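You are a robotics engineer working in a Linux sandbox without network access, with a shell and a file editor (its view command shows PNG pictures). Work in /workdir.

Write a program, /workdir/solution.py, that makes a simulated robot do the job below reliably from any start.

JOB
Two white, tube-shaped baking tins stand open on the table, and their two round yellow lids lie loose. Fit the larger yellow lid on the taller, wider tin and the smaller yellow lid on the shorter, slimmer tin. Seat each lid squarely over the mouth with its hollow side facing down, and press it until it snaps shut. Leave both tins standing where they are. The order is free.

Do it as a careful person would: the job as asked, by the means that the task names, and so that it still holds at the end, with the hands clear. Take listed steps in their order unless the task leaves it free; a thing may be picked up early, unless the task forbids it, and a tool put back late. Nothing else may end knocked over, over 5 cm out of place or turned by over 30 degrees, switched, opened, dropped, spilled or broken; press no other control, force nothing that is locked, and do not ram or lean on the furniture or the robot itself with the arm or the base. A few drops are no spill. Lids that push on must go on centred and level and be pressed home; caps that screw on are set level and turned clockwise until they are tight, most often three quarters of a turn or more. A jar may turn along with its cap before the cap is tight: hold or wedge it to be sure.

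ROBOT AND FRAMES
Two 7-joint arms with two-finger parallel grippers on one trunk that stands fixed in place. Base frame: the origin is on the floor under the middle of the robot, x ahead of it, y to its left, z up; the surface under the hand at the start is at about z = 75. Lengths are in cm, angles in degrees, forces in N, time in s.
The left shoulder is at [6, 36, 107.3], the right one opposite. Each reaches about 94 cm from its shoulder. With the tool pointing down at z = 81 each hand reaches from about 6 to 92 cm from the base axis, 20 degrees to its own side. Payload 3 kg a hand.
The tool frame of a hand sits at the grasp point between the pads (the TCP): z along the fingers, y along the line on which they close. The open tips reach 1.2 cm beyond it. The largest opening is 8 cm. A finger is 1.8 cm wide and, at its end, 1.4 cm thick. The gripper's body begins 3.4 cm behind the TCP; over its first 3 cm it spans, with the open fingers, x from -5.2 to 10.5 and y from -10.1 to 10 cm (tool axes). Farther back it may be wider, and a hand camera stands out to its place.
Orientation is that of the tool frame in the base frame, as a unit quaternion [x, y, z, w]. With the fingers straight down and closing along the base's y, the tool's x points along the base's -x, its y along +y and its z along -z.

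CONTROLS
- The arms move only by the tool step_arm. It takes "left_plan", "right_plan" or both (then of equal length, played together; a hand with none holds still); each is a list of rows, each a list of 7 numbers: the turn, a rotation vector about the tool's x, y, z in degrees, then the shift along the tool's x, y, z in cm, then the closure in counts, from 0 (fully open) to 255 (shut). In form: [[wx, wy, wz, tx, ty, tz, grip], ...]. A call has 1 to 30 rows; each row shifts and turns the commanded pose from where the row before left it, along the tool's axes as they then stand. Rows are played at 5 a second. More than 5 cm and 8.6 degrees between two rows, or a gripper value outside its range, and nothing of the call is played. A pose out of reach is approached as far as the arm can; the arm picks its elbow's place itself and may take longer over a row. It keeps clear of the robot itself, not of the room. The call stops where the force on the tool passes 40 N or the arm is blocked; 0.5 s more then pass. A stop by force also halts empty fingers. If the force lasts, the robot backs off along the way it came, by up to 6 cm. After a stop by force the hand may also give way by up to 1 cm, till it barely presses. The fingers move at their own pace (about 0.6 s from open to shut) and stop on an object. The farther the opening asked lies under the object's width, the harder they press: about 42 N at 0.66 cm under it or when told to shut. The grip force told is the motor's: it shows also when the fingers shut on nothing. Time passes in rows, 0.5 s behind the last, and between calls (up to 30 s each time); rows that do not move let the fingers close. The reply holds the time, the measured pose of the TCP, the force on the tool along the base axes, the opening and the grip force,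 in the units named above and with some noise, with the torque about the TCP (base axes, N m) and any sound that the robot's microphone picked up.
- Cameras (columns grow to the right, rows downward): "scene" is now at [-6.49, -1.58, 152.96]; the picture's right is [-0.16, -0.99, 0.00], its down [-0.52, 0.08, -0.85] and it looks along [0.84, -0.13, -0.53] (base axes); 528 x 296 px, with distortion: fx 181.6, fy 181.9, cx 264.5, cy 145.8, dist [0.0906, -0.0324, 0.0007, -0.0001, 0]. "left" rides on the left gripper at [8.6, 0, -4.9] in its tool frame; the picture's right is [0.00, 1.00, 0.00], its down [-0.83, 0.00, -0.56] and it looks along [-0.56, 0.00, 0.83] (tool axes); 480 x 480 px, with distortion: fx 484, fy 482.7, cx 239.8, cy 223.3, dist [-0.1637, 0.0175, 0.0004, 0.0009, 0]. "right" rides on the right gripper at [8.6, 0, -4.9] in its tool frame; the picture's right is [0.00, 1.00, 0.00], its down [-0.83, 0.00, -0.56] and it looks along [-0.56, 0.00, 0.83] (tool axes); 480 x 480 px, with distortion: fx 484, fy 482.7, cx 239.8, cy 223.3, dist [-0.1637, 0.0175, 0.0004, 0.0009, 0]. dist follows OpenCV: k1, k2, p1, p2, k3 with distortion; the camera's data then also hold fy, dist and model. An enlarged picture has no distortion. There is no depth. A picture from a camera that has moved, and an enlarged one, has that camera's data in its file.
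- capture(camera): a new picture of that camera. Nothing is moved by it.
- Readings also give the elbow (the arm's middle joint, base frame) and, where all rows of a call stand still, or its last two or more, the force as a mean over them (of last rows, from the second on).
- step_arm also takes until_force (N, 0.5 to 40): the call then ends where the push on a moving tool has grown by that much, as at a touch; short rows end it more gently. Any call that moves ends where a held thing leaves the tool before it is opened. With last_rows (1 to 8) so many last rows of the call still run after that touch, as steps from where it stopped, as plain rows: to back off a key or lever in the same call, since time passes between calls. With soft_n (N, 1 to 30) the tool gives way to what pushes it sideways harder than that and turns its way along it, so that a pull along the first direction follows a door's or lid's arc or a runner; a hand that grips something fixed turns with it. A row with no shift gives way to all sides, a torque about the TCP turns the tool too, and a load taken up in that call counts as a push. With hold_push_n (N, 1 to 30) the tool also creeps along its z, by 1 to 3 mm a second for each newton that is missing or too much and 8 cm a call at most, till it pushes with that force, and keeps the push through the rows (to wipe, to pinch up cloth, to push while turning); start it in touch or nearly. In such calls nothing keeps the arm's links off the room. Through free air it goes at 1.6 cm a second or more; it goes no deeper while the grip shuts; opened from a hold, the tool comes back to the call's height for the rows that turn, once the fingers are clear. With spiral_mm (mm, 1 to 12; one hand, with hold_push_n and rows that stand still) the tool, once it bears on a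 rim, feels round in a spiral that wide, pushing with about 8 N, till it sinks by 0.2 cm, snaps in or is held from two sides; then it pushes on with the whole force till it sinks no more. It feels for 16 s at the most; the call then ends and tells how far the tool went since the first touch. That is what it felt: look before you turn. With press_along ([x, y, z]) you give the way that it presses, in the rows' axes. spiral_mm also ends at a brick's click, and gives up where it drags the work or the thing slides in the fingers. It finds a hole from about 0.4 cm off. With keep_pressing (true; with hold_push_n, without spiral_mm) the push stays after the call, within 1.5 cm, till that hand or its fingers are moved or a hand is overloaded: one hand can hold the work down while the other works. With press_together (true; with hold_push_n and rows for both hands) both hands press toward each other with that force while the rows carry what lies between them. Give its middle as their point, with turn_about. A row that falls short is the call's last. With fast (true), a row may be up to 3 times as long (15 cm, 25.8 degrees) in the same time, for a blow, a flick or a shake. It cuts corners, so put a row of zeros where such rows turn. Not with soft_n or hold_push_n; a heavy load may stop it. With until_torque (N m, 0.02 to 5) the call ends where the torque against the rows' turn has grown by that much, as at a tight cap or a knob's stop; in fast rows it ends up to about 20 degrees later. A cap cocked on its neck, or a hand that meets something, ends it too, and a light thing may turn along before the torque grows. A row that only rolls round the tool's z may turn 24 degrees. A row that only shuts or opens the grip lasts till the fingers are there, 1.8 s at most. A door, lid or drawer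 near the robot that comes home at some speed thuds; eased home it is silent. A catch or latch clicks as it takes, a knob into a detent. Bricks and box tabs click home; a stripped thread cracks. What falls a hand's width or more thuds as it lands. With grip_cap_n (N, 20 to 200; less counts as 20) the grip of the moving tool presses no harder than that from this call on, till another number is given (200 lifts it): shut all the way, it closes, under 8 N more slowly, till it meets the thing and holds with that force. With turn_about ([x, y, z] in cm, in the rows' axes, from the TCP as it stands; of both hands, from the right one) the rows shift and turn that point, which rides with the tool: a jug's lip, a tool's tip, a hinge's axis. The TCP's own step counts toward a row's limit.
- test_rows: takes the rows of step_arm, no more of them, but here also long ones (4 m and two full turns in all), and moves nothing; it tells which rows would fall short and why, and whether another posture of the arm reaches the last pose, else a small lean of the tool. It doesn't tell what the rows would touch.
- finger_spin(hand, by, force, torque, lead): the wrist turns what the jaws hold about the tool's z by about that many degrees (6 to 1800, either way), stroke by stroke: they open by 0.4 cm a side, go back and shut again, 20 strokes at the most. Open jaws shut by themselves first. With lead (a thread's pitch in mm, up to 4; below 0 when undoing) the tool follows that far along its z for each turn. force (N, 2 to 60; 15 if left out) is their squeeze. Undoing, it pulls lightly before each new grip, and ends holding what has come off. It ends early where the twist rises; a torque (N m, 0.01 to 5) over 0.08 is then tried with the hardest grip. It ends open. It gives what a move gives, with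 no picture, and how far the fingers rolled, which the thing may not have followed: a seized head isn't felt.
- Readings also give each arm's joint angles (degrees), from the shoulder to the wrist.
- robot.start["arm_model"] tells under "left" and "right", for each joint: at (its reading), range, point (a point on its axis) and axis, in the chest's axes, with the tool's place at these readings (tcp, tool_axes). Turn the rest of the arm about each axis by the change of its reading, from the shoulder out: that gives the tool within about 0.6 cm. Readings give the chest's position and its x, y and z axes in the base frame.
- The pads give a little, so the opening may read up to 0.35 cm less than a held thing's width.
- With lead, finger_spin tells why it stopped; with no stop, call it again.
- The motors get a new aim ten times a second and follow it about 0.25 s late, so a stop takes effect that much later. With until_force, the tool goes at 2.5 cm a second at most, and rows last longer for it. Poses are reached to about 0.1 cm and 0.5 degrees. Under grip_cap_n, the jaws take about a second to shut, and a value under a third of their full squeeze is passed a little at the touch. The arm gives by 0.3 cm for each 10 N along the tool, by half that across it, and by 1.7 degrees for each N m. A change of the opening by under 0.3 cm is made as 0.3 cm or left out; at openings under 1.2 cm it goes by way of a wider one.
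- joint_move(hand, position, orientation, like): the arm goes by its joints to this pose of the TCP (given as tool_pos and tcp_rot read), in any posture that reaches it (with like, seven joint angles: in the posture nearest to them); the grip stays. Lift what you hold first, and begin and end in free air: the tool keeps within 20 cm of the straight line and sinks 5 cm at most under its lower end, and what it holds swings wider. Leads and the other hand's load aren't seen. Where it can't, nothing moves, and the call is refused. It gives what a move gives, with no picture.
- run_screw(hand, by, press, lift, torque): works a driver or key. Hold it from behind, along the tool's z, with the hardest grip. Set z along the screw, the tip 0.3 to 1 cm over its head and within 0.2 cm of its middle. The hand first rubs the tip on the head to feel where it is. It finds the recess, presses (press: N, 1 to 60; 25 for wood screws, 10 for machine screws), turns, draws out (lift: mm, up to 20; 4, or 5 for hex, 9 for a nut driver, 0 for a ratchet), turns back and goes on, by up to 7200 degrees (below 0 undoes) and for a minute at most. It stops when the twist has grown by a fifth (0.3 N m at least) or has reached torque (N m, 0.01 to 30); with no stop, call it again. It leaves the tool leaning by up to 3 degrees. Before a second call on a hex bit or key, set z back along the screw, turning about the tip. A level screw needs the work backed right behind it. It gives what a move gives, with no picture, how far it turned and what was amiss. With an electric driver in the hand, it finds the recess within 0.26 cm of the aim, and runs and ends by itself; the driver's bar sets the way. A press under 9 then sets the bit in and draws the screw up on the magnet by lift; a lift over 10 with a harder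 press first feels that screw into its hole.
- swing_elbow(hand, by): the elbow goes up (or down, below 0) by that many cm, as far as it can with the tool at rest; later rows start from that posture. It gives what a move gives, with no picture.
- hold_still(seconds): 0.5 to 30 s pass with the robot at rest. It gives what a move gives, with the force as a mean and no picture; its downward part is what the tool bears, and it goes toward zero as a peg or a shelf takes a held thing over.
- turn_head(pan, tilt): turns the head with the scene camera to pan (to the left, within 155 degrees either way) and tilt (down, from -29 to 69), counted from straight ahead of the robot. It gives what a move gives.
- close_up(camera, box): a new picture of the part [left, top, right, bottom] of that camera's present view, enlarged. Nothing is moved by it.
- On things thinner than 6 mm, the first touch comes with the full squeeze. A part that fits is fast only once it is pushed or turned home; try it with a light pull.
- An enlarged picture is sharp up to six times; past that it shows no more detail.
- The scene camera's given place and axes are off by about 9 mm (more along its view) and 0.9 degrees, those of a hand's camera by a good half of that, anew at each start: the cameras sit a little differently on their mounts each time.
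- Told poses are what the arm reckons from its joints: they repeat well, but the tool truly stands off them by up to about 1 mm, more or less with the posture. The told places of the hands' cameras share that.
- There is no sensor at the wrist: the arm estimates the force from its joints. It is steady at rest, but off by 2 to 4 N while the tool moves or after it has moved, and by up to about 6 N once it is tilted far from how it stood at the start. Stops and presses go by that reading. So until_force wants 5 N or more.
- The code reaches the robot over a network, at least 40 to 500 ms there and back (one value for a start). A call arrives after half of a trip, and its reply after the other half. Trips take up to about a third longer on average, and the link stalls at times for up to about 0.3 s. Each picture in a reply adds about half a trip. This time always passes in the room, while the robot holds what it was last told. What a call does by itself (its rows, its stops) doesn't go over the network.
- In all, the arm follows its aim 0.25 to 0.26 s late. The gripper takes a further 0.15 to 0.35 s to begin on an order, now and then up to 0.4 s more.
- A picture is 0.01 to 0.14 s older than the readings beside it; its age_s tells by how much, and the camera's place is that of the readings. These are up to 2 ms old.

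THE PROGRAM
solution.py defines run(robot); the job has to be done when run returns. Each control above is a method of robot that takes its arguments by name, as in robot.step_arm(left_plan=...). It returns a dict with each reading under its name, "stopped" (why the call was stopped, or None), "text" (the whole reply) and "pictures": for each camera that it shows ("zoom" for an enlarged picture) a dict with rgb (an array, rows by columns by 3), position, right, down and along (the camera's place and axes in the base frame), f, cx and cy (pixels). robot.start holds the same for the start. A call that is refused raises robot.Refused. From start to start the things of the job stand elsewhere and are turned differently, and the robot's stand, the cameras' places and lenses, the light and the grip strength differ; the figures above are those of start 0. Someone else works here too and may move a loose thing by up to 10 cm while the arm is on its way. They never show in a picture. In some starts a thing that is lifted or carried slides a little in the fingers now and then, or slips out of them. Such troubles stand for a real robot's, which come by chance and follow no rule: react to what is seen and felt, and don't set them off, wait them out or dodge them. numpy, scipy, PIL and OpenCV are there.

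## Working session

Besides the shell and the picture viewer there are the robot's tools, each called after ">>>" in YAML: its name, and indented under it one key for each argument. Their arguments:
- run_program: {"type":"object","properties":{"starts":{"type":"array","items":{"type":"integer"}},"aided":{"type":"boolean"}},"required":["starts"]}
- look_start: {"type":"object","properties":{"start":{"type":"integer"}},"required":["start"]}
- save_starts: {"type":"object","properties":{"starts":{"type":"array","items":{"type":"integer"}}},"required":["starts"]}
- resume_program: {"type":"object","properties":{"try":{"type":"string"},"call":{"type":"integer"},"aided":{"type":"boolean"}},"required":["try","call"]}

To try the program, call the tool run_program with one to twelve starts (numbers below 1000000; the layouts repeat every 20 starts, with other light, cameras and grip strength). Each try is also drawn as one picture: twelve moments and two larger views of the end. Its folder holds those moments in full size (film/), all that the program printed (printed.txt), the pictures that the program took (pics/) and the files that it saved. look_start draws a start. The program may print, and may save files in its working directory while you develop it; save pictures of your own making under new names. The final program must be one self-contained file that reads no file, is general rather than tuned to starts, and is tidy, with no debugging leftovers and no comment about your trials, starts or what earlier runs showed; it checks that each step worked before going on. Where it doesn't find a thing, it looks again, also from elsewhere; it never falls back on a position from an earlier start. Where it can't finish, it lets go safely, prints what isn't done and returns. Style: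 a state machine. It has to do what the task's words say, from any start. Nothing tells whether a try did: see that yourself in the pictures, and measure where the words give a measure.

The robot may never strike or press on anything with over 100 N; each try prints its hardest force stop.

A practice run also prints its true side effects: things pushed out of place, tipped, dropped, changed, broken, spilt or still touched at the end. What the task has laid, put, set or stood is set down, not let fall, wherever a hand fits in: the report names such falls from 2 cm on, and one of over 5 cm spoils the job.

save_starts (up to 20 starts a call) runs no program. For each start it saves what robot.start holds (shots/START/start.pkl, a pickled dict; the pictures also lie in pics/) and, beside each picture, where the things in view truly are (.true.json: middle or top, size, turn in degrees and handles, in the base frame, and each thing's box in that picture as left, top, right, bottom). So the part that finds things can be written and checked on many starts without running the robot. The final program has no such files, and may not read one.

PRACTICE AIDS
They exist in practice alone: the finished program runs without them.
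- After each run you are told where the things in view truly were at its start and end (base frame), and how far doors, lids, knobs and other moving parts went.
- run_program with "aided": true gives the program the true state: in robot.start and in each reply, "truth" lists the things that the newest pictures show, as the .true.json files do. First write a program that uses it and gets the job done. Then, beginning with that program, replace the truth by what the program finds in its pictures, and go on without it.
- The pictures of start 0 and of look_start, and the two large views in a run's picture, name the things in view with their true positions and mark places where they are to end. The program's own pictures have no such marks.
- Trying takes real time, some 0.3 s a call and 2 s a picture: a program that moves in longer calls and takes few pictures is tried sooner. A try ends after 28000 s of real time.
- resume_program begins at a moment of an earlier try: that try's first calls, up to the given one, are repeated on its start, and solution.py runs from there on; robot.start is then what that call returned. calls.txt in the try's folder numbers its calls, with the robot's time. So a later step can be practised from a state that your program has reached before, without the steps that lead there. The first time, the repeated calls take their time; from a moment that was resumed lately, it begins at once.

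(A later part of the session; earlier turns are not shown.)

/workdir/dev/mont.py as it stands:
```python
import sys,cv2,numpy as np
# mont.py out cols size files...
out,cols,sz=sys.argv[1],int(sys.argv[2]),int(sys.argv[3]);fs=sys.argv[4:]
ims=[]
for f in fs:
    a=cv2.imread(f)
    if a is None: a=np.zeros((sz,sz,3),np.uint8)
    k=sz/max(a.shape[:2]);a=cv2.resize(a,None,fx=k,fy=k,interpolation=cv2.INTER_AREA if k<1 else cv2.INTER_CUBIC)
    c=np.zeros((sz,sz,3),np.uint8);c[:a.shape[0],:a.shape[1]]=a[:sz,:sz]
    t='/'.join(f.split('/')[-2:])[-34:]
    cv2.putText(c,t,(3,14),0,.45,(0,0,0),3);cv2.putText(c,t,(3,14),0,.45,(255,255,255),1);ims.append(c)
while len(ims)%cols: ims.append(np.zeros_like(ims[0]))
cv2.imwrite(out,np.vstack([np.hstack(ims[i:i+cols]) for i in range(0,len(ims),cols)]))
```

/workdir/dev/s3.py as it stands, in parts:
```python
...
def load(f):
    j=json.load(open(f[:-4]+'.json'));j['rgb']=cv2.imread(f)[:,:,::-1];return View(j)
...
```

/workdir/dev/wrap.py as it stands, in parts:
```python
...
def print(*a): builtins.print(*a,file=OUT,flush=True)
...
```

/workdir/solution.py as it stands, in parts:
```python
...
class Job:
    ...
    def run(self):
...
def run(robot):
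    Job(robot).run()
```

View /tmp/m.png

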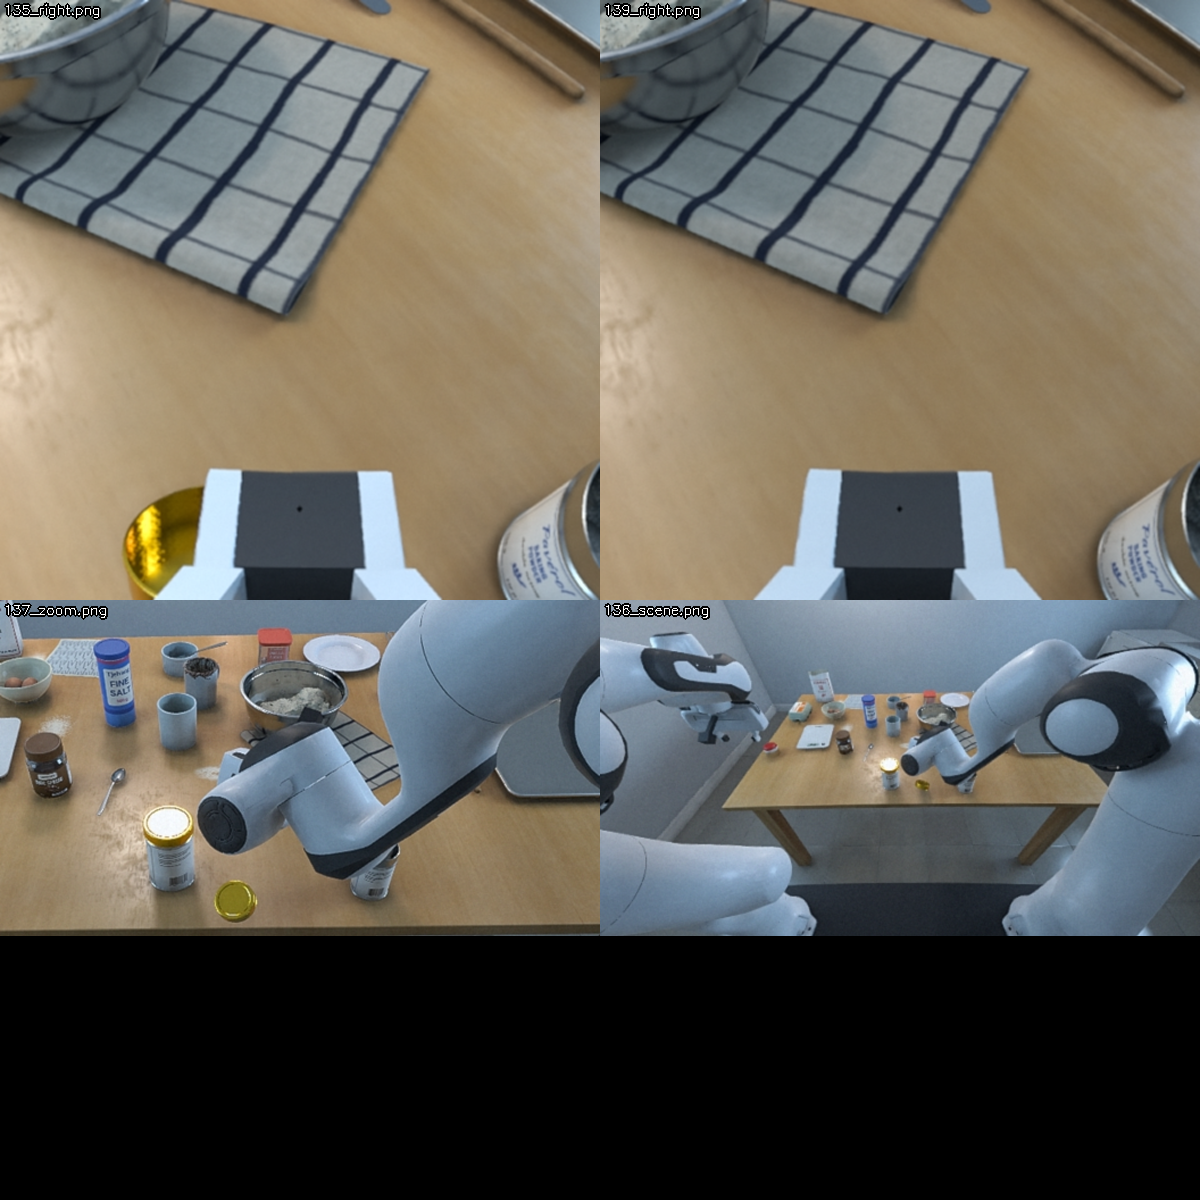

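View /tmp/ends086.png

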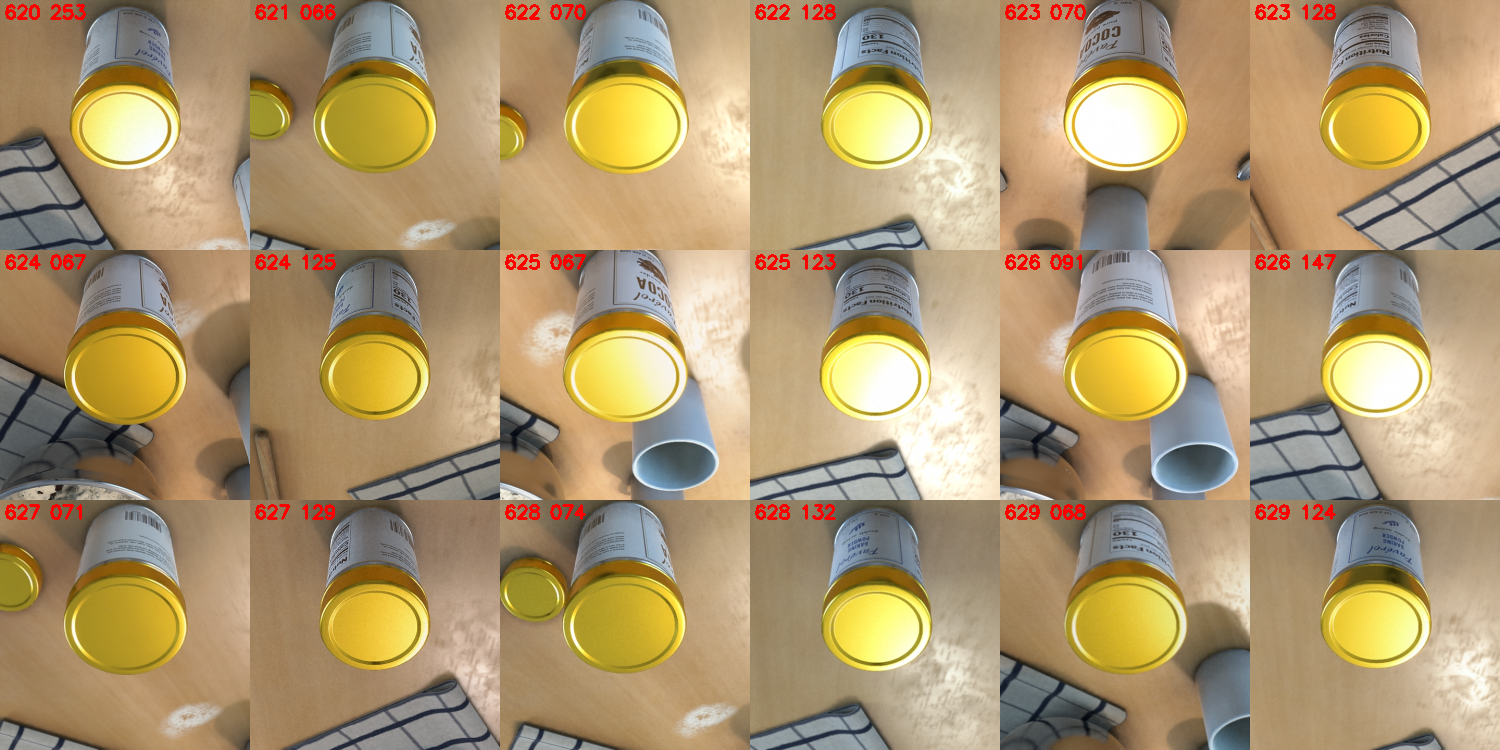

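```bash
cd /workdir && cmp solution.py runs/086_start629/solution.py && cmp solution.py runs/085_start610/solution.py && echo "solution.py is the tested file" && grep -n -i "start [0-9]\|trial\|debug\|TODO\|open(" solution.py; python3 - <<'EOF'
import glob, json, subprocess
z = [p for p in sorted(glob.glob("runs/086_start620/pics/*_zoom.png")) if json.load(open(p[:-3]+"json"))["position"][2] < 140]
print([p[-12:-9] for p in z])
subprocess.run(["python3", "dev/mont.py", "/tmp/m.png", "4", "320"] + z[-8:])
EOF
```

```text
solution.py is the tested file
261:    trials = [(mouth_scores(view, guess, kind.mouth * s, (span, span), 0.1, clear), s) for s in scales]
262:    (places, scores), scale = max(trials, key=lambda trial: trial[0][1].max())
['012', '016', '019', '193', '202', '211', '214', '217', '245', '253']
```

View /tmp/m.png

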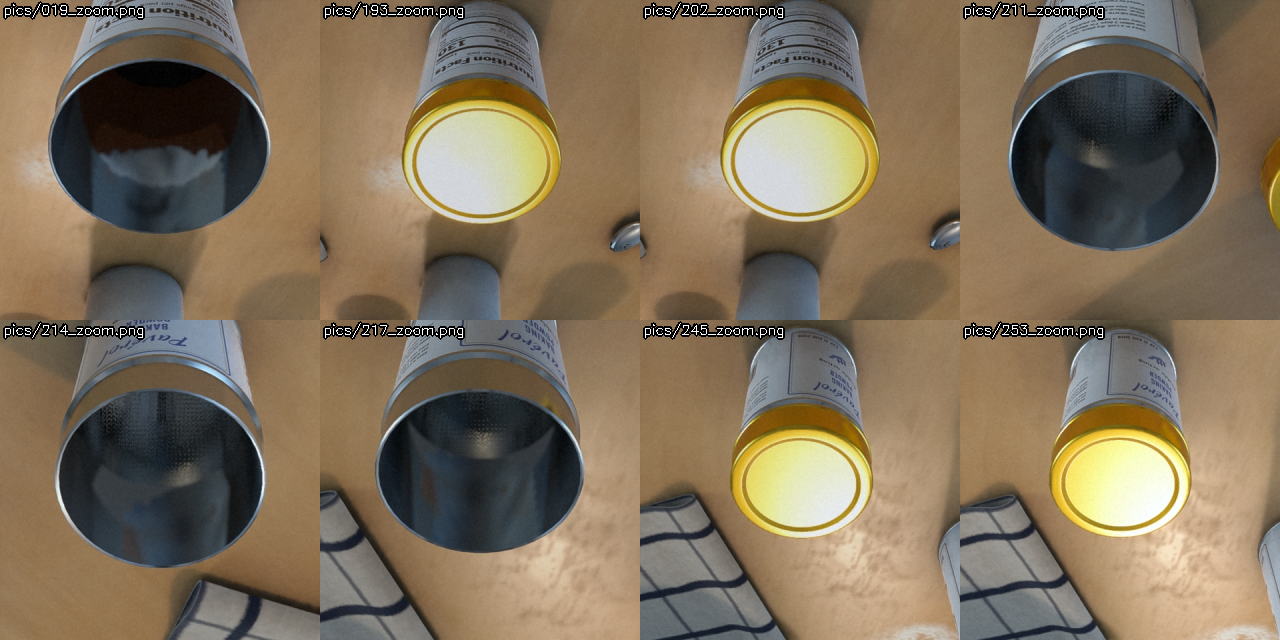

